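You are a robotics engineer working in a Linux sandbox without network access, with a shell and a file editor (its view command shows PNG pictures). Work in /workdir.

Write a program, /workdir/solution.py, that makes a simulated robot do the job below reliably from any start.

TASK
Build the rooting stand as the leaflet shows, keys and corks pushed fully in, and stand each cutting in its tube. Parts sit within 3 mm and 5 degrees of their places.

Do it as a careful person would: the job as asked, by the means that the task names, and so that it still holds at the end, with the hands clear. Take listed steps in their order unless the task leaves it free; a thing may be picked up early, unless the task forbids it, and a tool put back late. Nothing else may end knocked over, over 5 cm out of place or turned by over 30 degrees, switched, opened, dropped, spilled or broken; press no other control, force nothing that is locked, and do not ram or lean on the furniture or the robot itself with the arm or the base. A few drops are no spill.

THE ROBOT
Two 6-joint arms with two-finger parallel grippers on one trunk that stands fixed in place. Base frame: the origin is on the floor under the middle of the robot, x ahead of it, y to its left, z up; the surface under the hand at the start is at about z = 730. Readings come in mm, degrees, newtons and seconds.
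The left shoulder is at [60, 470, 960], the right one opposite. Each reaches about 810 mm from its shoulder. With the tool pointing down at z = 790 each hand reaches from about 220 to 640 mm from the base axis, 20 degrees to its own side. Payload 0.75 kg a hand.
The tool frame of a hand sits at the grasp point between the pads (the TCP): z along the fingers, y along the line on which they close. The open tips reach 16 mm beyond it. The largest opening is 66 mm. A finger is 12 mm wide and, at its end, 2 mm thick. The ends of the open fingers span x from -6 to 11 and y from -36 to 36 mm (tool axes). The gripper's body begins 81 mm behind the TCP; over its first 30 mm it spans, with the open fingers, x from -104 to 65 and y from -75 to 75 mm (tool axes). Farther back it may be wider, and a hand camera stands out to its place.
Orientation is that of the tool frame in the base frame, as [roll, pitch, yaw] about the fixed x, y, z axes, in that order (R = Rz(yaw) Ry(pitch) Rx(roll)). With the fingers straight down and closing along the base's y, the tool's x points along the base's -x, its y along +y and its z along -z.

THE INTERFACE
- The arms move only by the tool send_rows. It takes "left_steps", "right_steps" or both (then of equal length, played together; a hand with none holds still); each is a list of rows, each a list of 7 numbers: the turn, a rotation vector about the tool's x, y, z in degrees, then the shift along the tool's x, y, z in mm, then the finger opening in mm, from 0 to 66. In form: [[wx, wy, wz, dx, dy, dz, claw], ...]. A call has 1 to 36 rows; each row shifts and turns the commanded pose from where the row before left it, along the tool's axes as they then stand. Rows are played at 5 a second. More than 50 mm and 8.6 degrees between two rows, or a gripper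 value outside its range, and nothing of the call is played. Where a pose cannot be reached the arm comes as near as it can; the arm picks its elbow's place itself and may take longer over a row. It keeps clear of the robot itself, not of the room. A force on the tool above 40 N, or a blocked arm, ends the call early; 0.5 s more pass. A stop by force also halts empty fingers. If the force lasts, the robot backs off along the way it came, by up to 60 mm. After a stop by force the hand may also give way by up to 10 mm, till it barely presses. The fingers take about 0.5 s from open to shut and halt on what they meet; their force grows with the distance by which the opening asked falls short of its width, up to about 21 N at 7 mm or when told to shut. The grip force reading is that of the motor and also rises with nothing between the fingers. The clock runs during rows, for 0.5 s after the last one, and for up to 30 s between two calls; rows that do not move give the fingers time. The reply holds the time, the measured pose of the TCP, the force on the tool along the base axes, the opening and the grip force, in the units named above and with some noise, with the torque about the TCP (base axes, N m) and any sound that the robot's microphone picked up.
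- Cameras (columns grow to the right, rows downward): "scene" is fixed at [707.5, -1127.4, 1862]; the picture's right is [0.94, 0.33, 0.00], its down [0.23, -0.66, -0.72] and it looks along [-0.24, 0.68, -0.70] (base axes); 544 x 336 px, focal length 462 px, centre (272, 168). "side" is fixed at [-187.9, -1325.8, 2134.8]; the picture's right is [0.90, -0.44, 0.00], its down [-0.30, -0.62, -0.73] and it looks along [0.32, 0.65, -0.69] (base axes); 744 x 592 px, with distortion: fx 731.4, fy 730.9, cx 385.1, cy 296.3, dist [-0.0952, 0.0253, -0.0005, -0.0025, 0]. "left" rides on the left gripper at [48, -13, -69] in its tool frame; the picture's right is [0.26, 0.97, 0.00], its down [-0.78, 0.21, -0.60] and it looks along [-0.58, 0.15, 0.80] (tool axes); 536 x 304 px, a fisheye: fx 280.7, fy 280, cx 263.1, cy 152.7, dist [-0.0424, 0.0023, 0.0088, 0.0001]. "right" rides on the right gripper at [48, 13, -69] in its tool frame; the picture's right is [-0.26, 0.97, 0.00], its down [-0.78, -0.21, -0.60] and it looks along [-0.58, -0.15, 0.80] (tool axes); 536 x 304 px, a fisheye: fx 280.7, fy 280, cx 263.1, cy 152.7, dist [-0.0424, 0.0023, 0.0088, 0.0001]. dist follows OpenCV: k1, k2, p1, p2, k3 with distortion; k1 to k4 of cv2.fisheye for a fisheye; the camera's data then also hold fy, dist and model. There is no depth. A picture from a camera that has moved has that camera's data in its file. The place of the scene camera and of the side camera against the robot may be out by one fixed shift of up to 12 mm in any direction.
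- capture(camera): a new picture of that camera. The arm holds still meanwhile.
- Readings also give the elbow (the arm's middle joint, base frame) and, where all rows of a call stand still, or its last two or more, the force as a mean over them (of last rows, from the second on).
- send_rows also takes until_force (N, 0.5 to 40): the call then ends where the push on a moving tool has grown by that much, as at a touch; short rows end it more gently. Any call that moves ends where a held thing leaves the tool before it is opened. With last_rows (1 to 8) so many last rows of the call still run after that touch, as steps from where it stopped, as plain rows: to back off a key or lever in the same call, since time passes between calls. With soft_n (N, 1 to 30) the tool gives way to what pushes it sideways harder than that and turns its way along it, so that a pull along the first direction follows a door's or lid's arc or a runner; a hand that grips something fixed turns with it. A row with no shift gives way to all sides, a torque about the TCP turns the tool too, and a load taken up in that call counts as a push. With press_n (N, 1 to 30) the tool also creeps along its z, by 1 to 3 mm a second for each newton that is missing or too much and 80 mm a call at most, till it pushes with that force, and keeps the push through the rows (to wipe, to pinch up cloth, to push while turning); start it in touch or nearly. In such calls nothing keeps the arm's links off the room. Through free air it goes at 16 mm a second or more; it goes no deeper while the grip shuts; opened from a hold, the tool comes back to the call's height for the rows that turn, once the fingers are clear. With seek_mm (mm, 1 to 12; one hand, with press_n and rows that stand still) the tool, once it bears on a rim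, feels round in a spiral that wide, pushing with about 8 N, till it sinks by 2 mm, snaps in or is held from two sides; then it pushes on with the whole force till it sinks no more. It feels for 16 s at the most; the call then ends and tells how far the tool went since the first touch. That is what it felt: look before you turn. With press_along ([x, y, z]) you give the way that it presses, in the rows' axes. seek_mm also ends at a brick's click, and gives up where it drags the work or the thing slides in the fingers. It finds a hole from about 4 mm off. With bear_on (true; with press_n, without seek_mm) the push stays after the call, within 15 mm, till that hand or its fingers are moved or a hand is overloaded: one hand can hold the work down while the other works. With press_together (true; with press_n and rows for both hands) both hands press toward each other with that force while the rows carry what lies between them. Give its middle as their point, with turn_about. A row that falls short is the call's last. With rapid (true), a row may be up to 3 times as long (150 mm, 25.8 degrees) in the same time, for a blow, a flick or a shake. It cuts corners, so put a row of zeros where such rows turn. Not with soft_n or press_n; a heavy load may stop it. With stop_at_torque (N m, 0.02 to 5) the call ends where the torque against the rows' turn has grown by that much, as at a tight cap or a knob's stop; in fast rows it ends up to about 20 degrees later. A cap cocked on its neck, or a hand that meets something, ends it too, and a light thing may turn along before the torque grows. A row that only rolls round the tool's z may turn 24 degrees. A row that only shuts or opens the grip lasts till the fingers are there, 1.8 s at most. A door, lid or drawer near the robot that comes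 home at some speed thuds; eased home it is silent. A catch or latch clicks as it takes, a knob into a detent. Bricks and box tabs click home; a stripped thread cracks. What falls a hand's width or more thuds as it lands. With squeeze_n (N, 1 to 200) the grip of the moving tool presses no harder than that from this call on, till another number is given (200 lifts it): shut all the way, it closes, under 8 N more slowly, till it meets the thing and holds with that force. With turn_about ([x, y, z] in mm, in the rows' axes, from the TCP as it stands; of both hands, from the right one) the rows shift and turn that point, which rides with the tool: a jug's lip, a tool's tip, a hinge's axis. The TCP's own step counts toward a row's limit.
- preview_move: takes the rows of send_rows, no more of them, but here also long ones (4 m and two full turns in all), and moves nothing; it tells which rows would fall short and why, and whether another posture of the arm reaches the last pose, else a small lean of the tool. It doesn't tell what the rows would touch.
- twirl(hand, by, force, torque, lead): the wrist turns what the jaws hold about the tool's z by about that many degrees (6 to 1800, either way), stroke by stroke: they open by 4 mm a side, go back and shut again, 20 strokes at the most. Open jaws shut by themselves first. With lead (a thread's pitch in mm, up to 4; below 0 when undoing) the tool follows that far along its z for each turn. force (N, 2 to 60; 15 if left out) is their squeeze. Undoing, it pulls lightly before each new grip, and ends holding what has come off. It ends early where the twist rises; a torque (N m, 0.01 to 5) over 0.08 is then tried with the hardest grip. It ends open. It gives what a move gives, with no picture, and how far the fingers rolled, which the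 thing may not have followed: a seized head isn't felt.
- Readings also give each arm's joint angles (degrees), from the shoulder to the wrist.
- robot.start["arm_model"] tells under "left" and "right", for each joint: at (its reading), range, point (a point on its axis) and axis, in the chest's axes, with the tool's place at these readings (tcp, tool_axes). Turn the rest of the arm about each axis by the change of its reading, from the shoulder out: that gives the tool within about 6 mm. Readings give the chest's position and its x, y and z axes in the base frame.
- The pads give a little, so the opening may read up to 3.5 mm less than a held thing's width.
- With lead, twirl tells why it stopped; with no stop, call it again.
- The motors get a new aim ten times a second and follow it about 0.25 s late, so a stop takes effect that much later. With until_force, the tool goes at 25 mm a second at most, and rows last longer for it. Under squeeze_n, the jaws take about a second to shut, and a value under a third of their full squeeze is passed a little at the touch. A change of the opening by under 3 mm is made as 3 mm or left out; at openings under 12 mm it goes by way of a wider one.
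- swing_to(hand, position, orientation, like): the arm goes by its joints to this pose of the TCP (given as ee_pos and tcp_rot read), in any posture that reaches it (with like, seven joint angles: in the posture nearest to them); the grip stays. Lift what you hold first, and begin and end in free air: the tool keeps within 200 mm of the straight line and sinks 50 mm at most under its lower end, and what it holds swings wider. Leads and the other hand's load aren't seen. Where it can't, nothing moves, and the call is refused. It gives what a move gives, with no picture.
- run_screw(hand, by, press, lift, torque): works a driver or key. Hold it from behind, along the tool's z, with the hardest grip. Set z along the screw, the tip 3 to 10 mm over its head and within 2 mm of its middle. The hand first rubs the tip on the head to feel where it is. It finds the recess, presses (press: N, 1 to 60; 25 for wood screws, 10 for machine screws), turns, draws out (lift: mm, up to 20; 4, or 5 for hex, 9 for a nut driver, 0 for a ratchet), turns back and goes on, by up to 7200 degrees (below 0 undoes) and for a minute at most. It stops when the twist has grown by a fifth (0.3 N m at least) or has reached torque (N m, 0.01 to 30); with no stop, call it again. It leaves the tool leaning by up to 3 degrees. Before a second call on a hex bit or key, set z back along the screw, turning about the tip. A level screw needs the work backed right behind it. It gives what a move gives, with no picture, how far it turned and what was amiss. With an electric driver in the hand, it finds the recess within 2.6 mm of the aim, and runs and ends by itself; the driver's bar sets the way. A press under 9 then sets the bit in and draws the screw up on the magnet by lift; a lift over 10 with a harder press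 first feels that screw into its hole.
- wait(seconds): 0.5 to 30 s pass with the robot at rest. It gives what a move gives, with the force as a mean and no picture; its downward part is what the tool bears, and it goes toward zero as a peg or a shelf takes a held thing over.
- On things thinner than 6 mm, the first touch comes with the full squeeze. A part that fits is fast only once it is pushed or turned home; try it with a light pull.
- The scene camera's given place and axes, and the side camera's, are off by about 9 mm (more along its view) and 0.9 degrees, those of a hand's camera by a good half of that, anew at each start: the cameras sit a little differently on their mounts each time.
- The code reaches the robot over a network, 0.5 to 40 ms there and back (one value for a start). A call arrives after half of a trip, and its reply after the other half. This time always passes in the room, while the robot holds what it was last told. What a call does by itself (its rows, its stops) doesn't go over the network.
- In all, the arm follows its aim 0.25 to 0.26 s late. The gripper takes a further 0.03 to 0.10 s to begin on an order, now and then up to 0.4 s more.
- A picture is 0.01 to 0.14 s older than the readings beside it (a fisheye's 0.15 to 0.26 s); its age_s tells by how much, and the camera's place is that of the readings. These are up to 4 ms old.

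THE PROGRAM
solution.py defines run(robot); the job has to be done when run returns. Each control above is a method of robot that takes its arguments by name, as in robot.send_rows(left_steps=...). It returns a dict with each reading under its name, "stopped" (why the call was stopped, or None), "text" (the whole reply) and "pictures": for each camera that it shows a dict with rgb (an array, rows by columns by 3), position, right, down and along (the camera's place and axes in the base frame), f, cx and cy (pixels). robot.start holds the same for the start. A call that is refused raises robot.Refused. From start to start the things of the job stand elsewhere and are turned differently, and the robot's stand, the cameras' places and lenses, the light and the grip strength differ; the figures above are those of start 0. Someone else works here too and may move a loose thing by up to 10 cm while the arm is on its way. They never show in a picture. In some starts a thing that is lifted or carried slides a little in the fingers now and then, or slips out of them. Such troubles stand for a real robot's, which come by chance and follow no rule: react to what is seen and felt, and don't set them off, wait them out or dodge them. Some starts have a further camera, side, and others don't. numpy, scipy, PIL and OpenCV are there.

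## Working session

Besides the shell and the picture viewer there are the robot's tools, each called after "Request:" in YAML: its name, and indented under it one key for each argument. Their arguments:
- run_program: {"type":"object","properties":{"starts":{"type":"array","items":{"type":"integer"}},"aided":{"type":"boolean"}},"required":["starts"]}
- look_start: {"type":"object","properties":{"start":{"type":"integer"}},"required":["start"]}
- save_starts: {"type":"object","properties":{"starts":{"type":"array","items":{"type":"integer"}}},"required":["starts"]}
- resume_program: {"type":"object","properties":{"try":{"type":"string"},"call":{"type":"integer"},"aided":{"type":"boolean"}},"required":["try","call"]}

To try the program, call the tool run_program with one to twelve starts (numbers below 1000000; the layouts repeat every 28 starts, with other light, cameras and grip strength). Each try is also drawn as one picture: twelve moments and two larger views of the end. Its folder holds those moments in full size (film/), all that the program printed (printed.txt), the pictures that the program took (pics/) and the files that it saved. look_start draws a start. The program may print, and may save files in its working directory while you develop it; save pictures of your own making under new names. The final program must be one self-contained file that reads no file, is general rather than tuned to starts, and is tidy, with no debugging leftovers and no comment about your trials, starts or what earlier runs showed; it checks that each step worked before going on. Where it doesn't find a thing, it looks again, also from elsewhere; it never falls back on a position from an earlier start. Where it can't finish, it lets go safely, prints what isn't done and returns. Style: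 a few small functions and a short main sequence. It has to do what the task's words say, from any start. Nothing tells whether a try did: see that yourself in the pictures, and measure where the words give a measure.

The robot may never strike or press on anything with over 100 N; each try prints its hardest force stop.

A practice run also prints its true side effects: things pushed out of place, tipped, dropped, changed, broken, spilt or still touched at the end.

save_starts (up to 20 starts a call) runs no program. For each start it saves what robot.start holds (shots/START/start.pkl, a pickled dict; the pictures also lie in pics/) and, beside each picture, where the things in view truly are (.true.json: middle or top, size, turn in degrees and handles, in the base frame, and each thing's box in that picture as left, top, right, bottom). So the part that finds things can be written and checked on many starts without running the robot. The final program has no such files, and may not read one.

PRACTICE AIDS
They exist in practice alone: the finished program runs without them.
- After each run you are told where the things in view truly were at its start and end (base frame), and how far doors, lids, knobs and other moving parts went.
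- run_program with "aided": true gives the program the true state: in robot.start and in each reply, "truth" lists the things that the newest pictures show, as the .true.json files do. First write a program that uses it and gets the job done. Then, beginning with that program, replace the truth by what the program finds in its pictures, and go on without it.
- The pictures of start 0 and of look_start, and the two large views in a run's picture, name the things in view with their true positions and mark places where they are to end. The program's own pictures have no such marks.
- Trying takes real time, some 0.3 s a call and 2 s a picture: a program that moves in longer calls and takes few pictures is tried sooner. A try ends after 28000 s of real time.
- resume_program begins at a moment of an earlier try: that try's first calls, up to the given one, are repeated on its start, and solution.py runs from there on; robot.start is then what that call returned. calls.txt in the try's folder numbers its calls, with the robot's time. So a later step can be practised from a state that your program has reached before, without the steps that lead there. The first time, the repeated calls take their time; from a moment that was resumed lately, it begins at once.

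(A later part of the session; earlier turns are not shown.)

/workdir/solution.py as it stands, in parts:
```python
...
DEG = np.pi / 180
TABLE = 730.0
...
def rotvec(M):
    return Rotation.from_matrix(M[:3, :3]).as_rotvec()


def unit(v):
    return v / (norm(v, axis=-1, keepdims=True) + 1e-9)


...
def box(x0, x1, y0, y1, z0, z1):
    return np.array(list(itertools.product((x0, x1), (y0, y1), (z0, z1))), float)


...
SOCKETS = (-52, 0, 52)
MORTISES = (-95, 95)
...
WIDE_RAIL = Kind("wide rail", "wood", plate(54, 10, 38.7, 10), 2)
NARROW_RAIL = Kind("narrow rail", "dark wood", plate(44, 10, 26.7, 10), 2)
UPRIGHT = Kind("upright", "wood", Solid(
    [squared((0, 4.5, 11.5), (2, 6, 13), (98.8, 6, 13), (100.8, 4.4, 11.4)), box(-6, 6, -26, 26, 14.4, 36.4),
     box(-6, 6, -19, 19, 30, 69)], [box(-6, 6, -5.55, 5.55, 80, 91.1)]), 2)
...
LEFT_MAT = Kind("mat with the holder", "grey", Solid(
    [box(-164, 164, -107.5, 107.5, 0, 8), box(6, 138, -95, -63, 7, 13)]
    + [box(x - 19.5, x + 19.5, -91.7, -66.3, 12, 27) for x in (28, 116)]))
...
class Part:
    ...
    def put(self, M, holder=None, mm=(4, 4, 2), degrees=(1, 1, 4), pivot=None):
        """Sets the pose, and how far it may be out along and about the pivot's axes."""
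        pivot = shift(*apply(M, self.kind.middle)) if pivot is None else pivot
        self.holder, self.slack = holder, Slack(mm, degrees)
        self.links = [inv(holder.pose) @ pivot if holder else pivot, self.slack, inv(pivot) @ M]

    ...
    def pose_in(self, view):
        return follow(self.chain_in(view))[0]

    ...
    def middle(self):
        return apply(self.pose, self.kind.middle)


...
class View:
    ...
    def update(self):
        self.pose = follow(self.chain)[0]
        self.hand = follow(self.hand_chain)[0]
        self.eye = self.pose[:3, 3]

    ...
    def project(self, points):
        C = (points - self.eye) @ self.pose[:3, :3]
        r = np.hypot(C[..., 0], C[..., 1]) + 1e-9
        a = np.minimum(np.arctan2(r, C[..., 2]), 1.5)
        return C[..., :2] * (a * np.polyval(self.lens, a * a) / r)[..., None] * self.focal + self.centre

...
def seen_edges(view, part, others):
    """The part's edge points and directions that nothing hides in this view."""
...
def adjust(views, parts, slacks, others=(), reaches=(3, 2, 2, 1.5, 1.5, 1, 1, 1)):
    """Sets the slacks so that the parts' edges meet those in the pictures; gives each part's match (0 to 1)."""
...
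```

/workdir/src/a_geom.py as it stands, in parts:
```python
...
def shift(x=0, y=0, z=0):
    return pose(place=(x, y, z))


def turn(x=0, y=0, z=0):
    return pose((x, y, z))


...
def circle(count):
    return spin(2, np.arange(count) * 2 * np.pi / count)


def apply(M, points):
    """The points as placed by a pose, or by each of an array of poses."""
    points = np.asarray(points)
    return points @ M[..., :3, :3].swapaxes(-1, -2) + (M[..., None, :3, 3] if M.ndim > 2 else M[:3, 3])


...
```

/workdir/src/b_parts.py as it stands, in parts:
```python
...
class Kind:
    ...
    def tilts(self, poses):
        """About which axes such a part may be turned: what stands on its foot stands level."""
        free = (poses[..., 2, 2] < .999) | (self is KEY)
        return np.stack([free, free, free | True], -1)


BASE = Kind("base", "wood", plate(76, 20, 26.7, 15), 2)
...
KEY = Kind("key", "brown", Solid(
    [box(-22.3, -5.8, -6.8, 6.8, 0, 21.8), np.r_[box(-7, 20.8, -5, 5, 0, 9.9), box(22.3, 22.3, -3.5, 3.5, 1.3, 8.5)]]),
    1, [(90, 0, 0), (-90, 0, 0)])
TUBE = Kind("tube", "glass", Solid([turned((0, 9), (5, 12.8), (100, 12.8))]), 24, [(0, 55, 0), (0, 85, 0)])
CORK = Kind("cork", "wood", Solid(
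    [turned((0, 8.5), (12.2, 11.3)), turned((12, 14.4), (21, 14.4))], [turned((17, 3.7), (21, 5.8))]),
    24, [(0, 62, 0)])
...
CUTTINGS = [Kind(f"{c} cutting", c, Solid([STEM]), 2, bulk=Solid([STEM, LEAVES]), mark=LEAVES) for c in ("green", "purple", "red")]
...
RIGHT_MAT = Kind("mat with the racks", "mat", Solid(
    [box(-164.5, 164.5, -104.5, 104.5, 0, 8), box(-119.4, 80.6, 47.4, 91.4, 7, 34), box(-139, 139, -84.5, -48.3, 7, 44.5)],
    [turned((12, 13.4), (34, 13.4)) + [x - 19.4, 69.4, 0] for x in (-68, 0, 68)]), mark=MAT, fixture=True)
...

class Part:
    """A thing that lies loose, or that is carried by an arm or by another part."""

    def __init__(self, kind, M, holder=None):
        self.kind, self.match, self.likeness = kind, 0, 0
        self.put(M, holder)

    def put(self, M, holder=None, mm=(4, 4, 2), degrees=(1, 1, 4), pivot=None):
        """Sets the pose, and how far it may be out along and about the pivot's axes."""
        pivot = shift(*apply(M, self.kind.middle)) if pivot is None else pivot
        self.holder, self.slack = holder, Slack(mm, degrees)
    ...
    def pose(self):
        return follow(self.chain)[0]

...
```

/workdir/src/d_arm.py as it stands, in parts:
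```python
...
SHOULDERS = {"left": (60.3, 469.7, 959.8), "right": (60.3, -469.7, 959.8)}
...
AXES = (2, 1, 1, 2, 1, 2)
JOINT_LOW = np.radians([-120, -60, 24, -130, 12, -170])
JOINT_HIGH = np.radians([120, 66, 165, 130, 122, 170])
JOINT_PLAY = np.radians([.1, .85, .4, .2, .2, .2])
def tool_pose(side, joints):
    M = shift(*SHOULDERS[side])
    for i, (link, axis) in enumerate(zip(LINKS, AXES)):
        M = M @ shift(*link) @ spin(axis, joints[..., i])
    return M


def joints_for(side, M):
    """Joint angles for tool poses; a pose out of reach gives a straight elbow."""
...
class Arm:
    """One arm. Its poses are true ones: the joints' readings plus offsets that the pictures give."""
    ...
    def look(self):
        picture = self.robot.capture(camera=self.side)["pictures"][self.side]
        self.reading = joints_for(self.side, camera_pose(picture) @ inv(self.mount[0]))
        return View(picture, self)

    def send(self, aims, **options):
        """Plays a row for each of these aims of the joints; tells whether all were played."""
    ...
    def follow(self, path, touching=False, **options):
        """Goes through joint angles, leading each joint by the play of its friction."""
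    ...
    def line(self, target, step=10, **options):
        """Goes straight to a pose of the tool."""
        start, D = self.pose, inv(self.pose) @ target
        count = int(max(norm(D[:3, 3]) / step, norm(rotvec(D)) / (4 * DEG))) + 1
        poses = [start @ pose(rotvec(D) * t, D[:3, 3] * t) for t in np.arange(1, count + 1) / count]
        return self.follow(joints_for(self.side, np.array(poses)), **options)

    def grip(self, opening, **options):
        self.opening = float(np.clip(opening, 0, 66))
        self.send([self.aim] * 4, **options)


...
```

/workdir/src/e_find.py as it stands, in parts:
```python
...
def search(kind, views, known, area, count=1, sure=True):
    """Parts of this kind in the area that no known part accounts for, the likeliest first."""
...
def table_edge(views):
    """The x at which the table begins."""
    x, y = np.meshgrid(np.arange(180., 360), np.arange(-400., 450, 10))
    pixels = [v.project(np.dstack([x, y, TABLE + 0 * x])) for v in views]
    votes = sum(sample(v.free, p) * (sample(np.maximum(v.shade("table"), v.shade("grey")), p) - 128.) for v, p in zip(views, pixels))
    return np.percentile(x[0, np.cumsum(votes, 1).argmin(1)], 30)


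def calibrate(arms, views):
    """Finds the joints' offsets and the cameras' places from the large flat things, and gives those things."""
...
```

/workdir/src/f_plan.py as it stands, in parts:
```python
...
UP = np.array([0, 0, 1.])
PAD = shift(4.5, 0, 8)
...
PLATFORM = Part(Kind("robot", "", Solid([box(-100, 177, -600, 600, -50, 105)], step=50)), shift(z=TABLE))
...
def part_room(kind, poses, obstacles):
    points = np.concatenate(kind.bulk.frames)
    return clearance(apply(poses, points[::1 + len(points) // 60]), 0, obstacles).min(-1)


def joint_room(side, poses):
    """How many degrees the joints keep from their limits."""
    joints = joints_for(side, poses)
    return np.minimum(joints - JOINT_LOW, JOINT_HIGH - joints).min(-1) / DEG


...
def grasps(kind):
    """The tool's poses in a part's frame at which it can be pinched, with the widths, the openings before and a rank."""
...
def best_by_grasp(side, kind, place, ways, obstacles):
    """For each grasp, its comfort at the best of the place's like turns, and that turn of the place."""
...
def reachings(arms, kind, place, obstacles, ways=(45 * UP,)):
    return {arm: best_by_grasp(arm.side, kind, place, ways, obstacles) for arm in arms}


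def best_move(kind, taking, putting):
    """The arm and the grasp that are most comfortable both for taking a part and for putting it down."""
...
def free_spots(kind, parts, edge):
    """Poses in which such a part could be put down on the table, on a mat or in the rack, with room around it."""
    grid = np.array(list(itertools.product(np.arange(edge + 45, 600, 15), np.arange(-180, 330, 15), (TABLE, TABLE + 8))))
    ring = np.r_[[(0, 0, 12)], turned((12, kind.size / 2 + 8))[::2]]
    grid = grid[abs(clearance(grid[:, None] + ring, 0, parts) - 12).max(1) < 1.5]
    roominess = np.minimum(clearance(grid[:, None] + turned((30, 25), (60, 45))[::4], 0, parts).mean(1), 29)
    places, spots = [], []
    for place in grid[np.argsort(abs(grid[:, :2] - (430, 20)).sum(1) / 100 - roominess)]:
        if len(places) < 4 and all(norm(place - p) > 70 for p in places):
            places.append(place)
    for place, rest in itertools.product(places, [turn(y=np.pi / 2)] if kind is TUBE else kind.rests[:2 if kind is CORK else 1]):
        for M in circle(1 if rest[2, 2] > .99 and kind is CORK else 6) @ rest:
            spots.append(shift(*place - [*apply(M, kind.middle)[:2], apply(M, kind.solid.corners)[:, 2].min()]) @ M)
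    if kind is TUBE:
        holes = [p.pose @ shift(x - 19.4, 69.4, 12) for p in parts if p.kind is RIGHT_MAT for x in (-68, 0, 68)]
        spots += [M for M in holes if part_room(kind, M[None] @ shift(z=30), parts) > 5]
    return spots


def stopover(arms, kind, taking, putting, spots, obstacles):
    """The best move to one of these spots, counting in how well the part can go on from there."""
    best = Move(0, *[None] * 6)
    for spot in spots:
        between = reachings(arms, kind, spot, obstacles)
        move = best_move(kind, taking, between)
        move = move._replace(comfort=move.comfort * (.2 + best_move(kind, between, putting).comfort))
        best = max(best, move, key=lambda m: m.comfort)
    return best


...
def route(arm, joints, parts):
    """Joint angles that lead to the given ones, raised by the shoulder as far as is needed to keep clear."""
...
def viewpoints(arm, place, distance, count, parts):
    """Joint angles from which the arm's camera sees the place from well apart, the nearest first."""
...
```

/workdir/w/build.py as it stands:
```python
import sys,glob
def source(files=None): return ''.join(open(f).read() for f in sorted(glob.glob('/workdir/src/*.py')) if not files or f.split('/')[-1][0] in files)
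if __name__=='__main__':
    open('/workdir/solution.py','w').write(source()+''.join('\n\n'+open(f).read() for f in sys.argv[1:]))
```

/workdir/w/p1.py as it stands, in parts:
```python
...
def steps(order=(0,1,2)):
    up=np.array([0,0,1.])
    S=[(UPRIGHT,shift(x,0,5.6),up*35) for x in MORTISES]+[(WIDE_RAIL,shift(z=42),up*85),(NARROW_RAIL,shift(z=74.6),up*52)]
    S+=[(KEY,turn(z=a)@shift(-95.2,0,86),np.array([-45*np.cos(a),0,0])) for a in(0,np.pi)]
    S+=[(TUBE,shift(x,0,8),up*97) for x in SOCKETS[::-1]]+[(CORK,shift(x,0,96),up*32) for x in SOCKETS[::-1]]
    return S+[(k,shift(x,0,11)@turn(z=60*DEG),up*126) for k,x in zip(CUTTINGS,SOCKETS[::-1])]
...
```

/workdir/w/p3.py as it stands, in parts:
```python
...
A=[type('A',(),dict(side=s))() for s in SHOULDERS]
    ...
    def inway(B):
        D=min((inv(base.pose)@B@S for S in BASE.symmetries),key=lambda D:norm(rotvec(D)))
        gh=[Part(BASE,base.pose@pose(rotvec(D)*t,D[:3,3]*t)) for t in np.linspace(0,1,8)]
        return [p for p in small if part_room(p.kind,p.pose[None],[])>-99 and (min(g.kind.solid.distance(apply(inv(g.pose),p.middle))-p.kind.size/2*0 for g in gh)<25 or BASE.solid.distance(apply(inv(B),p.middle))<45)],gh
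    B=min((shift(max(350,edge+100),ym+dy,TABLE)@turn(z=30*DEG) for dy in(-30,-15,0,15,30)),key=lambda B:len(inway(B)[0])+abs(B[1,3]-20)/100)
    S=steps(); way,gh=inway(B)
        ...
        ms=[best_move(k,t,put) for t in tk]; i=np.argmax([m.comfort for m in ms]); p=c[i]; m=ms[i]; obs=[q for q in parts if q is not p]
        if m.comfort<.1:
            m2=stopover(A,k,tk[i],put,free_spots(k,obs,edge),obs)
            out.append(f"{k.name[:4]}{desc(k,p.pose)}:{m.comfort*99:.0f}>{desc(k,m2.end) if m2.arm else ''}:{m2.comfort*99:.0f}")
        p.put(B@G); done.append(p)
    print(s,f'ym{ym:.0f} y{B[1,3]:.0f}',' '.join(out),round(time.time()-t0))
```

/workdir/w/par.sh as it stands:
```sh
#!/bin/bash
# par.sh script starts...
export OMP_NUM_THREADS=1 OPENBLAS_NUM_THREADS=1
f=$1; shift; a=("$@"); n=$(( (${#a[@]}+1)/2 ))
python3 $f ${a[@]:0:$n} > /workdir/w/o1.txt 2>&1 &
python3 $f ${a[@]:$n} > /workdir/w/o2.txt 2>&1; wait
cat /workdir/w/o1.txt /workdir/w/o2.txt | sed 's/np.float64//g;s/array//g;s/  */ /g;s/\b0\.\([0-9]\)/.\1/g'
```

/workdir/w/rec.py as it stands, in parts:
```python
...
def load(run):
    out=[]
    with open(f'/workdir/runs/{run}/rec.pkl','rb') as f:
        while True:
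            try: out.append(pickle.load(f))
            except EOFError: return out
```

```bash
cd /workdir; python3 - <<'E'
import pickle,json,glob,numpy as np
st=pickle.load(open('shots/6/start.pkl','rb')); m=st['arm_model']['right']
print([(j['range'],j['at']) for j in m['joints']] if 'joints' in m else m)
for s in range(28):
    T={}
    for f in glob.glob(f'shots/{s}/pics/*.true.json'):
        j=json.load(open(f))
        for t in (j if isinstance(j,list) else j.get('things',j)): T[(t['name'],tuple(t['centre']))]=t
    pu=[t for t in T.values() if t['name'][:3]=='pur'][0]['centre']
    o=[f"{t['name'][-4:]}({t['centre'][0]:.0f},{t['centre'][1]:.0f},{t['centre'][2]-730:.0f})t{t['tilt']:.0f} r{np.hypot(t['centre'][0]-60,abs(t['centre'][1])-470):.0f}" for t in T.values() if np.hypot(t['centre'][0]-60,abs(t['centre'][1])-470)>615 and t['name'][-4:] in('tube','llar',' key') and t['centre'][0]>550]
    if o: print(s,f'purple({pu[0]:.0f},{pu[1]:.0f})',*o)
E
```

```text
{'at': [60.9, 18.25, 0.0, 66.5, 0.11, 96.1, 60.48], 'range': [[-175.0, 175.0], [-104.0, 70.0], [0.0, 0.0], [2.0, 178.0], [-175.0, 175.0], [-105.0, 126.0], [-175.0, 175.0]], 'point': [[60.0, -470.0, -48.0], [60.0, -470.0, 0.0], [60.0, -470.0, 0.0], [133.2, -338.5, 266.3], [230.1, -164.5, 284.5], [278.5, -77.5, 293.7], [277.6, -78.7, 188.9]], 'axis': [[0.0, 0.0, 1.0], [-0.8737, 0.4864, 0.0], [0.0, 0.0, 0.0], [-0.8737, 0.4864, 0.0], [0.4844, 0.8701, 0.0914], [-0.8738, 0.4863, 0.0018], [-0.0089, -0.0122, -0.9999]], 'slides': [False, False, False, False, False, False, False], 'tcp': [276.8, -79.9, 93.9], 'tool_axes': [[-0.9999, -0.0065, 0.0082], [-0.0066, 0.9999, -0.0122], [-0.0081, -0.0122, -0.9999]]}
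2 purple(536,-221) tube(664,-220,13)t90 r654
3 purple(550,-260) tube(601,-125,58)t0 r642
4 purple(592,-228) llar(676,-132,12)t62 r703 llar(609,-100,18)t0 r662
5 purple(588,-315) tube(611,-175,58)t0 r625
6 purple(536,-171) tube(656,-66,13)t90 r720
7 purple(538,-265) llar(616,-134,13)t61 r650
8 purple(588,-315) tube(700,-217,37)t56 r688
9 purple(538,-328) tube(672,-323,13)t90 r629
10 purple(588,-265)  key(668,184,11)t0 r672 tube(651,-135,58)t0 r679 tube(729,-280,13)t90 r695 llar(614,-197,18)t0 r618
11 purple(600,-321) tube(622,-211,58)t0 r619 tube(623,-160,58)t0 r643
12 purple(605,-328) tube(633,-190,58)t0 r638 llar(681,-328,12)t62 r637
13 purple(555,-186) tube(661,-82,37)t57 r715 llar(556,-71,18)t0 r637
14 purple(643,-309) tube(723,-239,50)t0 r702
15 purple(538,-265) tube(643,-186,42)t47 r648 tube(569,-108,58)t0 r625
16 purple(527,-201) tube(632,-135,39)t53 r663
17 purple(586,-323) llar(633,-235,18)t0 r619 llar(624,-170,18)t0 r639
18 purple(588,-215) tube(596,-90,58)t0 r657 tube(702,-145,27)t72 r720
19 purple(597,-313) llar(642,-219,18)t0 r634
21 purple(538,-265) tube(573,-117,58)t0 r623 llar(622,-188,10)t0 r629
22 purple(538,-165) tube(567,-94,58)t0 r631
23 purple(574,-235) llar(599,-155,18)t0 r624
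24 purple(543,-220) tube(619,-160,50)t0 r639
25 purple(544,-249) tube(660,-101,35)t59 r704
27 purple(538,-215) tube(652,-58,28)t71 r721
```

```bash
cd /workdir; python3 - <<'E'
s=open('src/d_arm.py').read()
s=s.replace("[-120, -60, 24, -130, 12, -170]","[-120, -60, 17, -130, 12, -170]").replace("[120, 66, 165, 130, 122, 170]","[120, 69, 165, 130, 124, 170]")
open('src/d_arm.py','w').write(s)
s=open('src/f_plan.py').read()
a=s.index("    for place, rest in itertools.product(places"); b=s.index("def stopover")
s=s[:a]+'''    for place, rest in itertools.product(places, SET_DOWN.get(kind, [])):
        for M in turn(z=RANDOM.uniform(0, 1)) @ circle(6) @ turn(*np.radians(rest)):
            spots.append(shift(*place - [*apply(M, kind.middle)[:2], apply(M, kind.solid.corners)[:, 2].min()]) @ M)
    for mat, hole in itertools.product([p for p in parts if p.kind is RIGHT_MAT], RACK_HOLES.get(kind, [])):
        if part_room(kind, mat.pose[None] @ shift(*hole + 38 * UP), parts) > 2:
            spots += list(mat.pose @ shift(*hole) @ circle(12)[:1 if kind is TUBE else 6])
    return spots


'''+s[b:]
s=s.replace("(.2 + best_move","(.05 + best_move")
open('src/f_plan.py','w').write(s)
s=open('src/b_parts.py').read()
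s=s.replace('''

class Part:''','''
# How a part may be put down on the way: its turns about x and y on the table, and holes in the racks.
SET_DOWN = {KEY: [(0, 0), (25, 0), (-25, 0), (90, 0), (-90, 0)], TUBE: [(0, 90)], CORK: [(0, 0), (0, 62)]}
RACK_HOLES = {TUBE: [(x - 19.4, 69.4, 12) for x in (-68, 0, 68)],
              **{kind: [(x, -66.4, 12) for x in (-98, 0, 98)] for kind in CUTTINGS}}


class Part:''')
open('src/b_parts.py','w').write(s)
E
cat > w/p5.py <<'E'
exec(open('/workdir/w/p3.py').read().split("for s in map")[0])
S=steps()
for yaw in map(int,sys.argv[1:]):
  for y in(20,70,120):
    row=[]
    for x in(345,385,425):
        B=shift(x,y,TABLE)@turn(z=yaw*DEG); obs=[PLATFORM,Part(BASE,B)]; out=[]
        for i,(k,G,w) in enumerate(S):
            if i in(2,4,5,6,9,12):
                tools=grasps(k)[0]; lean=np.arccos(np.clip(-tools[:,2,2],-1,1))/DEG; ok=lean<(21 if i<6 else 45 if i<12 else 90)
                out.append(max((best_by_grasp(h,k,B@G,[B[:3,:3]@w],obs)[0]*ok).max() for h in(SHOULDERS if i<6 else['right'])))
            obs.append(Part(k,B@G))
        row.append(' '.join(f'{v*99:2.0f}' for v in out))
    print(f'{yaw}/{y}:',' | '.join(row))
E
w/par.sh w/p5.py -30 0 15 30 45 60
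```

```text
-30/20: 89 71 66 99 99 79 | 89 71 32 98 98 70 | 88 71 10 93 93 63
-30/70: 89 71 65 93 98 70 | 89 71 51 88 93 62 | 89 71 0 81 86 62
-30/120: 89 71 68 74 86 60 | 89 71 57 61 86 54 | 89 71 43 46 75 46
0/20: 89 71 62 98 98 62 | 89 71 0 93 93 62 | 88 71 0 89 93 46
0/70: 89 71 68 93 93 46 | 89 71 65 86 86 46 | 89 71 35 75 78 33
0/120: 89 71 71 75 80 33 | 89 71 68 68 73 28 | 89 71 65 44 51 18
15/20: 89 71 68 98 98 65 | 89 71 53 93 93 62 | 86 71 5 86 86 62
15/70: 89 71 71 86 86 56 | 89 71 68 82 86 54 | 89 71 59 51 64 54
15/120: 89 71 71 75 78 48 | 89 71 71 62 68 46 | 89 71 68 0 30 35
30/20: 89 71 71 93 98 70 | 89 71 67 93 93 62 | 77 71 36 86 86 54
30/70: 89 71 71 86 86 54 | 89 71 71 81 85 54 | 89 71 68 67 69 41
30/120: 89 71 71 71 73 46 | 89 71 71 49 53 33 | 89 71 71 0 0 5
45/20: 89 71 71 93 93 62 | 89 71 71 93 93 54 | 74 71 66 86 86 39
45/70: 89 71 71 86 86 51 | 89 71 71 77 81 34 | 89 71 71 64 71 28
45/120: 89 71 71 65 75 26 | 89 71 71 27 48 0 | 89 71 71 0 0 0
60/20: 89 71 71 93 93 54 | 89 71 71 93 93 37 | 85 71 71 86 86 37
60/70: 89 71 71 86 86 37 | 89 71 71 76 80 37 | 89 71 71 56 62 37
60/120: 89 71 71 51 57 31 | 89 71 71 0 26 27 | 89 71 71 0 0 11
```

```bash
cd /workdir; python3 - <<'E'
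s=open('w/p3.py').read()
s=s.replace("B=min((shift(max(350,edge+100),ym+dy,TABLE)@turn(z=30*DEG) for dy in(-30,-15,0,15,30)),key=lambda B:len(inway(B)[0])+abs(B[1,3]-20)/100)",
"B=shift(max(345,edge+100),np.clip(20,ym-32,ym+32),TABLE)@turn(z=30*DEG)\n    for p in parts:\n        if p.kind in CUTTINGS: p.put(shift(*p.pose[:3,3])@turn(z=-30*DEG))")
s=s.replace("""        if m.comfort<.1:
            m2=""","""        for _ in range(3):
            if m.comfort>.06: break
            m2=""").replace("""{m2.comfort*99:.0f}")
        p.put""","""{m2.comfort*999:.0f}")
            if not m2.arm: break
            p.put(m2.end); tk[i]=reachings(A,k,p.pose,obs); m=best_move(k,tk[i],put)
        p.put""")
open('w/p3.py','w').write(s)
E
w/par.sh w/p3.py $(seq 0 27)
```

```text
0 ym38 y20 cork(620,-295)t61h2:4>(448,-30)t62h-165:155 22
1 ym-12 y20 18
2 ym79 y47 CLR cork(352,-43)t62h85>(382,165)t62h114:66 CLR tube(288,-70)t0h115>(361,-90)t0h146:93 tube(668,-233)t90h-2:0>(517,15)t90h-11:1 tube(517,15)t90h-11:0>(382,270)t90h37:5 66
3 ym49 y20 CLR cork(265,-82)t0h-22>(309,240)t0h0:64 cork(632,-240)t62h-0:1>(444,-30)t62h-19:32 40
4 ym85 y53 CLR tube(418,6)t85h89>(414,-90)t0h-136:17 key(299,228)t88h-121:0>(395,165)t90h-177:4 key(395,165)t90h-177:0>(395,165)t25h-67:53 key(490,210)t92h-177:0>(395,165)t90h-4:4 key(395,165)t90h-4:1>(395,165)t25h-79:58 cork(680,-131)t60h17:0>:0 42
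5 ym-17 y15 16
6 ym139 y107 CLR tube(317,71)t89h-88>(277,195)t90h7:44 key(241,301)t89h129:0>(457,60)t90h92:2 key(457,60)t90h92:0>(457,60)t90h97:5 key(457,60)t90h97:0>(517,120)t90h-28:4 tube(277,195)t90h7:4>(277,195)t90h90:197 tube(653,-64)t91h-5:0>:0 gree(435,-170)t0h0:1>(434,-171)t0h5:265 70
7 ym36 y20 cork(617,-130)t62h-2:2>(447,-30)t62h-4:99 24
8 ym-12 y20 CLR key(459,135)t1h-43>(429,150)t0h10:100 key(305,113)t90h-93:0>(429,150)t25h-49:41 tube(711,-219)t65h-2:0>(459,-75)t90h95:17 tube(459,-75)t90h95:0>(459,-75)t90h-72:81 53
9 ym-16 y16 tube(679,-322)t90h180:0>(435,-60)t90h-75:32 41
10 ym41 y20 key(671,184)t5h-92:3>(379,120)t25h0:117 tube(731,-281)t89h-3:0>:0 35
11 ym-14 y18 14
12 ym-23 y9 CLR key(390,88)t92h-176>(351,135)t25h-35:6 cork(684,-336)t64h-3:0>:0 28
13 ym137 y105 CLR tube(382,61)t91h88>(371,-43)t0h-140:23 tube(667,-73)t59h0:0>:0 gree(458,-178)t0h0:4>(458,-179)t0h-140:280 31
14 ym-13 y19 tube(511,-123)t91h-92:0>(447,-183)t0h115:110 28
15 ym37 y20 key(311,155)t93h-170:0>(521,75)t90h-23:3 key(521,75)t90h-23:0>(521,75)t25h-162:5 key(521,75)t25h-162:2>(521,75)t25h-169:11 tube(642,-189)t50h-1:2>(487,-134)t0h74:51 41
16 ym94 y62 CLR tube(287,31)t90h91>(338,-73)t0h127:31 tube(633,-136)t61h6:0>:0 33
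17 ym-10 y20 CLR tube(323,-97)t91h95>(397,-197)t0h168:35 20
18 ym88 y56 tube(704,-147)t75h-0:0>:0 26
19 ym-12 y20 CLR key(413,129)t1h90>(391,150)t0h29:104 CLR tube(340,-75)t90h96>(411,-184)t0h132:22 key(305,226)t86h-96:0>(421,150)t25h-65:22 27
20 ym142 y110 gree(437,-170)t0h0:0>(437,-170)t0h5:230 22
21 ym39 y20 CLR tube(276,-85)t0h-132>(354,-133)t0h146:93 23
22 ym139 y107 CLR cork(367,17)t0h39>(374,225)t0h0:92 CLR tube(281,18)t0h-174>(353,-32)t0h149:103 key(260,388)t91h-101:0>(494,210)t90h154:2 key(494,210)t90h154:0>(494,210)t90h-179:10 key(494,210)t90h-179:0>(494,210)t90h140:10 gree(441,-169)t0h0:0>(440,-169)t0h149:264 43
23 ym44 y20 CLR tube(267,-59)t91h102>(426,-126)t0h47:17 tube(377,-61)t102h-82:0>(534,15)t90h-50:6 tube(534,15)t90h-50:0>(426,-126)t0h47:15 63
24 ym45 y20 CLR tube(276,-115)t0h-5>(344,-109)t0h154:93 23
25 ym37 y20 tube(666,-99)t79h8:0>(541,15)t90h74:5 tube(541,15)t90h74:0>(426,-119)t0h154:69 58
26 ym38 y20 21
27 ym92 y60 CLR cork(297,-33)t63h91>(445,15)t62h131:62 tube(651,-52)t73h2:0>(535,30)t90h-16:1 tube(535,30)t90h-16:0>(280,150)t90h71:7 tube(280,150)t90h71:5>(488,-79)t0h164:264 cork(445,15)t62h131:2>(460,15)t62h-170:49 80
```

```bash
cd /workdir
cat > src/g_job.py <<'E'


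# ---------------------------------------------------------------- the job

SURVEY = np.radians([
    [15, 5, 95, 15, 45, -150], [20, 25, 70, -15, 80, -135], [30, 35, 45, 0, 95, -135], [55, 10, 95, -30, 55, -150],
    [45, 15, 80, -30, 70, -60], [25, 15, 80, 15, 75, 15], [10, -15, 115, 15, 95, 15], [60, 40, 40, 0, 115, 30],
    [40, 5, 95, 0, 65, 60], [60, 40, 50, -15, 55, 135], [40, 45, 35, 15, 85, 105], [5, 15, 90, 30, 50, 135]])
PARK = np.radians([-20, -15, 100, 0, 85, 0])
MIRROR = {"left": np.array([-1, 1, 1, -1, 1, -1]), "right": 1}

# A part's place in the base's frame, the way back out of it, and how far along that way the part comes free.
Step = namedtuple("Step", "kind place way depth")


def leaflet_steps(cuttings):
    ends = [turn(z=a) for a in (0, np.pi)]
    return [*(Step(UPRIGHT, shift(x, 0, 5.6), UP, 14.4) for x in MORTISES[::-1]),
            Step(WIDE_RAIL, shift(z=42), UP, 64.4), Step(NARROW_RAIL, shift(z=74.6), UP, 31.8),
            *(Step(KEY, end @ shift(-95.2, 0, 86), -end[:3, 0], 28.1) for end in ends),
            *(Step(TUBE, shift(x, 0, 8), UP, 76.6) for x in SOCKETS[::-1]),
            *(Step(CORK, shift(x, 0, 96), UP, 12) for x in SOCKETS[::-1]),
            *(Step(kind, shift(x, 0, 11) @ turn(z=60 * DEG), UP, 106) for kind, x in zip(cuttings, SOCKETS[::-1]))]


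class Failed(Exception):
    """Something has not worked; the step can be begun again."""


class Job:
    """The two arms and all that is known about the things on the table."""

    def __init__(self, robot):
        self.arms = [Arm(robot, side) for side in SHOULDERS]
        self.parts = [PLATFORM]

    def others(self, part):
        return [p for p in self.parts if p is not part]

    @property
    def stand(self):
        return [self.base, *(p for p in self.parts if p.holder is self.base)]

    def loose(self, *kinds):
        return [p for p in self.parts if p.kind in kinds and not p.holder]

    def park(self, arms):
        for arm in arms:
            if abs(arm.joints - PARK * MIRROR[arm.side]).max() > 5 * DEG:
                arm.follow(route(arm, PARK * MIRROR[arm.side], self.parts))

    def go(self, arm, joints):
        self.park([other for other in self.arms if other is not arm])
        if not arm.follow(route(arm, joints, self.parts)):
            raise Failed("the arm was stopped on its way")

    def look_from(self, arm, postures):
        return [self.go(arm, joints) or arm.look() for joints in postures]

    def survey(self):
        """Looks over the table with both hands, and finds everything on it."""
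        views = [view for arm in self.arms for view in self.look_from(arm, SURVEY * MIRROR[arm.side])]
        parts = calibrate(self.arms, views)
        self.base, left, right = parts[0], parts[3].middle[1], parts[4].middle[1]
        self.edge, self.lane = table_edge(views), (left + right) / 2
        parts += search(UPRIGHT, views, parts[:3], (300, 700, left - 130, left), 2)
        for kind, area in ((LEAFLET, (620, 850, -300, 200)), (TRAY, (300, 700, -650, -300))):
            parts += search(kind, views, parts, area, sure=False)
        parts += [Part(GAP, shift(self.edge, 0, TABLE)), Part(CLUTTER, parts[3].pose)]
        for kind, count in (*((kind, 1) for kind in CUTTINGS), (KEY, 2), (CORK, 3), (TUBE, 3)):
            across = (left - 260, left + 115) if kind is KEY else (right - 160, left - 100)
            parts += search(kind, views, parts, (self.edge, 780, *across), count)
        self.parts += parts

    def locate(self, part):
        """Looks closely at a loose part, and farther around if it has been moved; gives the close views."""
        close = 130 + part.kind.size / 2
        for distance, reach in ((close, 35), (340, 140), (close, 35)):
            x, y, _ = part.middle
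            arm = self.arms[int(y < 70)]
            arm.grip(66)
            views = self.look_from(arm, viewpoints(arm, part.middle, distance, 3, self.parts))
            found = search(part.kind, views, self.others(part), (x - reach, x + reach, y - reach, y + reach))
            if found:
                part.put(found[0].pose)
                if distance == close:
                    return views
        raise Failed(f"the {part.kind.name} isn't to be seen")

    def take(self, part, move, views):
        """Pinches a part, after a last look at it from just before."""
        arm = move.arm
        arm.grip(move.opening)
        self.go(arm, joints_for(arm.side, move.start @ move.grasp @ shift(z=-35)))
        part.put(move.start, mm=2, degrees=part.kind.tilts(move.start) * 3 + .3)
        views = [*views, arm.look()]
        adjust(views, [part], [part.slack, *(v.hand_slack for v in views[:-1])], self.parts)
        if adjust(views[-1:], [part], [part.slack], self.parts, (1,))[part] < .4:
            raise Failed(f"the {part.kind.name} has been moved")
        arm.settle(part.pose @ move.grasp @ shift(z=-10), 1.2)
        arm.settle(part.pose @ move.grasp, 1.2)
        arm.grip(0)
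        if abs(arm.width + 1 - move.width) > 3:
            raise Failed(f"the {part.kind.name} isn't between the fingers")
        part.put(arm.pose @ inv(move.grasp), arm, (2, .5, 2), (2, 6, 2), arm.pose @ PAD)

    def release(self, part, opening, holder=None):
        arm = part.holder
        part.put(part.pose, holder, 1, 1)
        arm.grip(opening)
        arm.line(arm.pose @ shift(z=-35))

    def move_base(self):
        """Draws the base to where both arms can work on it."""
        base, place = self.base, shift(max(345, self.edge + 100), np.clip(20, self.lane - 32, self.lane + 32), TABLE) @ turn(z=30 * DEG)
        views = self.locate(base)
        others = self.others(base)
        move = best_move(BASE, reachings(self.arms, BASE, base.pose, others), reachings(self.arms, BASE, place, others))
        self.take(base, move, views)
        move.arm.line(shift(z=2) @ move.end @ move.grasp, 8)
        move.arm.settle(move.end @ move.grasp, 1.5)
        self.release(base, move.opening)
        self.locate(base)

    def sight(self, part, views):
        """Finds the stand and the held part anew, as they lie to the hand in the last of these views."""
        arm, stand = part.holder, self.stand
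        self.base.put(self.base.pose, mm=(3, 3, 1), degrees=(.3, .3, 2))
        part.put(part.pose, arm, (2, .5, 2), (2, 6, 2), arm.pose @ PAD)
        slacks = [part.slack, *(p.slack for p in stand), *(v.hand_slack for v in views[:-1])]
        matches = adjust(views, [part, *stand], slacks, self.parts, np.geomspace(6, 1, 12))
        matches.update(adjust(views[-1:], [part], [part.slack], self.parts, (2, 1.5, 1, 1, 1, 1)))
        return matches

    def fit(self, step):
        """Brings a part to its place in the stand."""
        kind = step.kind
        way = self.base.pose[:3, :3] @ step.way
        ways = (way * (step.depth + 10), way * (step.depth + 10) + 25 * UP)
        putting = reachings(self.arms, kind, self.base.pose @ step.place, self.parts, ways)

        def direct(part):
            return best_move(kind, reachings(self.arms, kind, part.pose, self.others(part)), putting)

        part = max(self.loose(kind), key=lambda p: direct(p).comfort)
        views = self.locate(part)
        move = direct(part)
        arm, place = move.arm, inv(self.base.pose) @ move.end
        self.take(part, move, views)
        arm.line(shift(*45 * UP) @ arm.pose)

        def tool(out, aside=(0, 0, 0)):
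            return shift(*aside) @ self.base.pose @ shift(*step.way * out) @ place @ inv(part.pose) @ arm.pose

        def left():
            return (inv(self.base.pose) @ part.pose - place)[:3, 3] @ step.way

        sideways = unit(tool(0)[:3, 1] * [1, 1, 0])
        spots = np.array([tool(step.depth + 10, 25 * UP + side * sideways) for side in (-45, 45)])
        views = self.look_from(arm, joints_for(arm.side, spots[joint_room(arm.side, spots) > 0]))
        self.sight(part, views)
        self.go(arm, joints_for(arm.side, tool(step.depth + 10)))
        for attempt in range(4):
            views = [*views[:2], arm.look()]
            self.sight(part, views)
            if left() < 1.5:
                break
            arm.settle(tool(min(left() + 4 * (attempt > 0), step.depth + 3)), .7)
            while left() > .3:
                before = left()
                arm.line(tool(max(before - 6, -2)), touching=True)
                if before - left() < 1.5:
                    break
        self.release(part, move.opening, self.base)
        adjust([arm.look()], self.stand, [p.slack for p in self.stand], self.parts)
E
python3 - <<'E'
s=open('/workdir/src/d_arm.py').read()
s=s.replace('''    def grip(self, opening, **options):
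        self.opening = float(np.clip(opening, 0, 66))
        self.send([self.aim] * 4, **options)
''','''    def settle(self, target, tolerance):
        """Goes to a pose, again and again till the fingertips and what lies around them are this near."""
        for _ in range(5):
            self.line(target)
            if norm(apply(self.pose - target, box(-40, 40, 0, 0, 0, 50)), axis=1).max() < tolerance:
                break

    def grip(self, opening, **options):
        if opening != self.opening:
            self.opening = float(opening)
            self.send([self.aim] * 4, **options)
''')
open('/workdir/src/d_arm.py','w').write(s)
s=open('/workdir/src/f_plan.py').read()
s=s.replace("shift(*hole + 38 * UP)","shift(*hole) @ shift(z=38)")
open('/workdir/src/f_plan.py','w').write(s)
E
cat > w/x_dev.py <<'E'
import sys,pickle,time,os,io,json,traceback; sys.path.insert(0,'/workdir/w'); import rec
np.set_printoptions(precision=1,suppress=True,linewidth=200)
CFG=json.load(open('/workdir/w/cfg.json'))
KINDS={k.name:k for k in(BASE,WIDE_RAIL,NARROW_RAIL,UPRIGHT,KEY,TUBE,CORK,*CUTTINGS,LEFT_MAT,RIGHT_MAT,TRAY,LEAFLET,GAP,CLUTTER,PLATFORM.kind)}
CLASSES={c.__name__:c for c in(Job,Arm,Part,Slack,Step,Move)}
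LOG=None; T0=time.process_time()
def log(*a):
    if LOG: print(f'[{ROBOT.n}]',*a,file=LOG,flush=True)
class Saver(pickle.Pickler):
    def persistent_id(s,o):
        if isinstance(o,Kind): return 'k'+o.name
        if isinstance(o,rec.Rec): return 'robot'
        if isinstance(o,type) and o.__name__ in CLASSES: return 'c'+o.__name__
    def reducer_override(s,o):
        if type(o) in(Job,Arm,Part,Slack): return object.__new__,(type(o),),o.__dict__
        return NotImplemented
def restore(path,robot):
    class L(pickle.Unpickler):
        def persistent_load(s,i): return robot if i=='robot' else KINDS[i[1:]] if i[0]=='k' else CLASSES[i[1:]]
    return L(open(path,'rb')).load()
def dpose(A,B): D=inv(B)@A; return np.r_[A[:3,3]-B[:3,3],B[:3,:3]@rotvec(D)/DEG]
def brief(M): return f"({M[0,3]:.0f},{M[1,3]:.0f},{M[2,3]-TABLE:.0f})t{np.arccos(np.clip(M[2,2],-1,1))/DEG:.0f}h{np.arctan2(M[1,0],M[0,0])/DEG:.0f}"
def wrap(owner,name,after):
    f=getattr(owner,name) if not isinstance(owner,dict) else owner[name]
    def g(*a,**k):
        r=f(*a,**k); after(r,*a,**k); return r
    owner.__setitem__(name,g) if isinstance(owner,dict) else setattr(owner,name,g)
def said():
    t=ROBOT.last['text']; return ' '.join(l[:160] for l in t.split('\n') if any(w in l.lower() for w in('sound','stop','reach','click','felt','seek','press')))
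def rel(job,p):
    M=inv(job.base.pose)@p.pose; return f"{M[:3,3]} z{M[:2,2]/DEG} h{np.arctan2(M[1,0],M[0,0])/DEG:.1f}"
def true_rel():
    T=ROBOT.last.get('truth') or []; b=[t for t in T if t['name']=='stand base']
    if not b: return ''
    B=shift(*b[0]['centre'])@turn(z=b[0]['yaw']*DEG)@shift(z=-10); out=f"TRUE base{np.array(b[0]['centre'])}y{b[0]['yaw']} "
    for t in T:
        c=apply(inv(B),t['centre'])
        if t is not b[0] and abs(c[0])<150 and abs(c[1])<30: out+=f"{t['name'][-4:]}{c}t{t['tilt']} "
    return out
def dump(name,job,views):
    for i,v in enumerate(views):
        im=cv2.resize((255*(np.clip(v.rgb[...,::-1],0,255)/255)**.7).astype(np.uint8),None,fx=2,fy=2,interpolation=cv2.INTER_CUBIC)
        for p in job.parts:
            if p.kind in PINCHES and norm(p.middle-v.eye)<330:
                for u in (v.project(apply(p.pose_in(v),seen_edges(v,p,job.parts)[0]))+.5)*2-.5: cv2.circle(im,(int(round(u[0])),int(round(u[1]))),1,(255,255,0) if not isinstance(p.holder,Arm) else(0,0,255),-1)
        cv2.imwrite(f'd{ROBOT.n:04d}_{name}{i}.jpg',im)
wrap(Arm,'line',lambda r,a,t,*x,**k: log('  line',dpose(a.pose,t),'F',a.force,'' if r else 'STOP',said()))
wrap(Arm,'grip',lambda r,a,o,**k: log('  grip',o,a.width,said()))
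wrap(Job,'go',lambda r,j,a,q: log('  go',a.side,q/DEG,'err',dpose(a.pose,tool_pose(a.side,q))[:3]))
wrap(globals(),'search',lambda r,k,*a,**kw: log('search',k.name,[f'{brief(p.pose)} {p.match:.2f}+{p.likeness:.2f}' for p in r]))
wrap(Job,'locate',lambda r,j,p: CFG.get('dump') and dump('loc',j,r))
wrap(Job,'take',lambda r,j,p,m,*a: log('took',p.kind.name,f'comfort {m.comfort:.2f} w{m.width} lean {np.arccos(-m.grasp[2,2])/DEG:.0f}',brief(p.pose)))
def _sight(r,j,p,vs,*a):
    log('sight',rel(j,p),'hand',p.slack.x[:3],p.slack.x[3:]/DEG,'base',j.base.slack.x[:3],' '.join(f'{m:.2f}' for m in r.values()),true_rel())
    if CFG.get('dump'): dump('sight',j,vs[-1:])
wrap(Job,'sight',_sight)
def run(robot):
    global LOG,ROBOT
    ROBOT=robot=rec.Rec(robot); LOG=open('log.txt','w')
    if CFG.get('resume'):
        robot.n,first,job=restore('/workdir/runs/'+CFG['resume'],robot)
    else: first,job=0,Job(robot)
    stages=[job.survey,job.move_base]+[lambda s=s: job.fit(s) for s in leaflet_steps(CUTTINGS)]
    try:
        for i in range(first,min(CFG.get('stop',99),len(stages))):
            log('==== stage',i,f'cpu {time.process_time()-T0:.0f}'); stages[i]()
            if i>1: log('done',rel(job,job.stand[-1]),true_rel())
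            Saver(open(f'ck{i+1}.pkl','wb')).dump((robot.n,i+1,job)); log('ck',i+1)
    except Exception: log(traceback.format_exc()); print(traceback.format_exc()[-300:])
E
echo '{"stop":4,"dump":1}' > w/cfg.json; python3 w/build.py w/x_dev.py; python3 -c "exec(open('solution.py').read())"
```

```text
(no output)
```

Request:
run_program:
  starts: [26]
  aided: true

```text
start 26: the program ran to its end; ended at 358 s after 197 calls; force stops 0; side effects: none; picture: runs/010_start26/film.png
truly, at the start (base frame, mm): stand base middle [475.0, 77.0, 740.0], turned -6.0 degrees; stand upright middle [468.0, 202.0, 794.0], turned -90.0 degrees; tenon key middle [378.0, 177.0, 749.0], turned -160.0 degrees; stand upright middle [556.0, 202.0, 794.0], turned -90.0 degrees; tenon key middle [274.0, 205.0, 749.0], turned 163.0 degrees; wide rail middle [470.0, 354.0, 743.0], turned 0.0 degrees; narrow rail middle [470.0, 274.0, 743.0], turned 0.0 degrees; rooting tube middle [339.0, -83.0, 780.0], turned 60.0 degrees; green cutting middle [437.0, -269.0, 830.0], turned -30.0 degrees; rooting tube middle [258.0, -217.0, 780.0], turned -118.0 degrees; purple cutting middle [538.0, -265.0, 832.0], turned -30.0 degrees; rooting tube middle [421.0, -194.0, 788.0], turned 11.0 degrees; red cutting middle [338.0, -267.0, 829.0], turned -30.0 degrees; cork collar middle [552.0, -163.0, 748.0], turned -129.0 degrees; cork collar middle [263.0, -266.0, 740.0], turned 3.0 degrees; cork collar middle [369.0, -194.0, 748.0], turned 4.0 degrees
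truly, at the end (base frame, mm): stand base middle [344.0, 21.0, 740.0], turned 32.0 degrees; stand upright middle [263.0, -29.0, 787.0], turned -149.0 degrees; tenon key middle [378.0, 177.0, 749.0], turned -160.0 degrees; stand upright middle [383.0, 44.0, 756.0], turned 121.0 degrees; tenon key middle [274.0, 205.0, 749.0], turned 163.0 degrees; wide rail middle [470.0, 354.0, 743.0], turned 0.0 degrees; narrow rail middle [470.0, 274.0, 743.0], turned 0.0 degrees; rooting tube middle [339.0, -83.0, 780.0], turned 60.0 degrees; green cutting middle [437.0, -269.0, 830.0], turned -30.0 degrees; rooting tube middle [258.0, -217.0, 780.0], turned -118.0 degrees; purple cutting middle [538.0, -265.0, 832.0], turned -30.0 degrees; rooting tube middle [421.0, -194.0, 788.0], turned 11.0 degrees; red cutting middle [338.0, -267.0, 829.0], turned -30.0 degrees; cork collar middle [552.0, -163.0, 748.0], turned -129.0 degrees; cork collar middle [263.0, -266.0, 740.0], turned 3.0 degrees; cork collar middle [369.0, -194.0, 748.0], turned 4.0 degrees
```

```bash
cd /workdir; cat > w/lg.sh <<'E'
#!/bin/bash
# lg.sh run [from-pattern] : compact log
f=$(ls -d /workdir/runs/$1* | head -1)/log.txt
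sed -n "/${2:-.}/,/${3:-NEVER}/p" $f | sed 's/  */ /g;s/\[ /[/g;s/ \]/]/g;s/\b0\.\([0-9]\)/.\1/g;s/\. / /g;s/\.\]/]/g'
E
chmod +x w/lg.sh; w/lg.sh 010 'stage 1' 'stage 3' | cut -c1-220
```

```text
[50] ==== stage 1 cpu 48
[50] grip 66 66.0 
[52] go left [-42.4 23.9 90.4 -5.7 51.5 -9.4] err [-2.1 -2.7 -.8]
[54] go left [-55.9 52.8 38.5 15 87.7 -116.4] err [.3 -2.3 -2.2]
[56] go left [-26.2 61.3 26.7 -30 93.6 -147.7] err [1.3 .5 -3.9]
[57] search base ['(475,76,0)t0h-6 .68+.79']
[58] grip 34.6 35.1 
[60] go left [-45.1 43.5 75.8 0 60.7 140.9] err [-2.8 1.9 1.7]
[62] line [-2 .1 1.6 -.5 -.2 -.1] F [-6.1 5.8 2.4] 
[63] line [.2 -.6 2.5 -.2 -.4 -.2] F [-7.6 8.9 2.5] 
[64] line [-.4 -1.1 1.2 -0 .2 -.2] F [-9.2 7.2 1.9] 
[65] line [.4 -.6 1.2 .1 -0 -.3] F [1.8 -1.7 -1.1] 
[66] line [.4 -.9 -.5 -.2 -.2 0] F [3.8 -3.5 -3.2] 
[67] line [-1.6 -0 -2.2 .1 .4 -.3] F [-8.2 7.4 2.8] 
[68] line [.5 -.2 .3 0 -.1 .1] F [5.6 -5.1 -4.8] 
[69] grip 0 24.0 
[69] took base comfort .07 w24.6 lean 0 (474,76,1)t0h-6
[70] line [1.1 2.6 -.7 .4 0 .2] F [-4.6 10.2 1.3] 
[71] line [1.8 .8 .3 .1 -.1 .7] F [-3.9 7.4 4.8] 
[72] line [1.9 .8 .3 0 -.2 .6] F [5.2 -7.2 1.2] 
[73] line [-1.1 -.7 .5 0 -.2 -1.1] F [-2.4 4 .1] 
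[74] line [-2 -.5 .6 .2 -.1 -.9] F [-4 6.6 .8] 
[75] line [-1.3 -1.7 .5 -.3 .1 -.3] F [0 -1.1 1.4] 
[76] grip 34.6 34.8 
[77] line [.1 .3 .8 .1 .1 .2] F [0 -1.3 -5.7] 
[77] grip 66 66.0 
[79] go right [43 28.7 87.4 33.8 61.2 -2.9] err [-4.5 6.7 -3.7]
[81] go right [72.8 37.5 67.1 -15.1 71.4 77.1] err [1.8 -2.4 -1.8]
[83] go right [41.4 42.3 62.8 31.2 71.2 152.1] err [3.3 1.1 .1]
[84] search base ['(345,16,0)t0h30 .76+.79']
[84] ck 2
[84] ==== stage 2 cpu 50
[85] grip 66 66.0 
[87] go left [-24.1 30.2 79.9 -10.3 58.1 10.5] err [-1.6 -7.4 -2.4]
[89] go left [-38 49.1 45.8 14.9 87.3 -69] err [.3 -.3 -1.2]
[91] go left [-13.4 39.6 68.4 -31.7 67.8 -152.3] err [-1.3 -1.3 -2.4]
[92] search upright ['(555,200,15)t0h-91 .65+.51']
[93] grip 58.0 57.9 
[95] go left [-29 51.1 49.6 -0 79.3 61.6] err [2.9 .2 4.5]
[97] line [-.3 .5 -.5 -.2 .1 .1] F [2.7 -.4 3.2] 
[98] line [-.4 .7 -1 0 0 .1] F [2.8 -.4 2.3] 
[99] line [-0 .1 1.2 .1 0 -.1] F [-14.2 8.1 .1] 
[100] line [.9 -.4 1 0 -.3 -.1] F [5.7 -3.8 1.8] 
[101] line [-.9 -0 -1.2 0 0 -.1] F [7.7 -4.3 1.1] 
[102] line [.5 -1 .6 -.1 -.1 .1] F [-5.9 4 2.2] 
[103] grip 0 37.2 
[103] took upright comfort 1.00 w38.0 lean 0 (556,198,15)t0h-90
[104] line [-.5 .1 -2.6 .2 .3 -.1] F [2.4 -2.6 -5.1] 
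[105] go left [-48.4 62.2 27 -0 90.8 -77.9] err [.6 -.7 -.4]
[107] go left [-46.3 36.9 75.3 -0 67.8 -75.8] err [-.4 4.2 .3]
[108] sight [95.4 47.1 57] z[1.5 .7] h0.7 hand [.7 -.4 -.2] [.5 1.9 -1.4] base [-1.3 .2 -1.1] .35 .69 TRUE base[345 17 740]y30.0 
[109] go left [-48.1 47.9 60 2 72.2 -77.2] err [-.7 1.3 0]
[110] sight [93.9 2.3 30.4] z[-.1 -.1] h-.1 hand [.8 -.2 -.6] [-.2 -.2 .3] base [.2 .2 .2] .34 .69 TRUE base[345 17 740]y30.0 ight[94.6 1.9 71]t3 
[111] line [1.2 -2 7 -.4 -.1 -.3] F [-6.3 6.4 7.9] 
[112] line [2.6 -2.4 6.4 -.4 -.7 -.2] F [3.4 -4.4 14.6] 
[113] line [2.7 -2 6.3 -.7 -.6 0] F [2.7 -2.6 16.2] 
[114] line [2.4 -1.6 6.3 -.8 -.7 0] F [-.9 1.5 15.5] 
[115] line [2.1 -1.6 6.2 -.8 -.7 0] F [-3.8 4.1 16.1] 
[116] line [2 -1.9 5.8 -.5 -.4 0] F [-6 7.4 16] 
[117] sight [94.9 -3.1 28.9] z[.6 1.1] h-.8 hand [.3 .1 .3] [.5 .6 .6] base [.1 0 -.1] .37 .70 TRUE base[345 17 740]y30.0 ight[96.6 -2.7 70]t2 
[118] line [.9 -2.4 5.5 -.5 -.6 -.2] F [-6.3 5.5 17.5] 
[119] line [-.4 -2.6 5 -.6 -.1 .1] F [3.6 -4.3 19.4] 
[120] line [-.9 -2.9 4.6 -.5 -.1 -.1] F [-2.5 2 21.2] 
[121] line [-1.8 -2.8 2.1 -.4 -.1 -.2] F [-4.2 .3 22.6] 
[122] line [-1.6 -2.8 1.8 -.3 -0 -.3] F [-8.8 5.5 21.1] 
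[123] line [-1.7 -2.7 -.1 -.1 .1 -.3] F [-1.1 -1.7 21.1] 
[124] line [-1.6 -2.8 .7 -.2 0 -.3] F [.5 -4.8 22.5] 
[125] line [-1.8 -2.7 1.4 -.3 -.1 -.3] F [1.1 -4.5 21.9] 
[126] line [-1.8 -2.6 1.8 -.3 -.2 -.3] F [1.2 -5 23.7] 
[127] sight [94.3 -2 5.2] z[-1.2 1] h-.7 hand [-.6 .1 .2] [.6 -1.4 .4] base [-.2 -.2 .1] .26 .69 TRUE base[346 17 740]y30.0 ight[89.5 -.9 69]t9 
[128] grip 58.0 58.2 
[129] line [-4.3 11.4 -26.3 2.3 1.9 .6] F [.3 -.1 -5.5] 
[130] done [93.4 -2.1 5.3] z[-.5 1.1] h-.6 TRUE base[344 21 740]y32.0 ight[46.1 -1.7 26]t90 
[130] ck 3
[130] ==== stage 3 cpu 53
```

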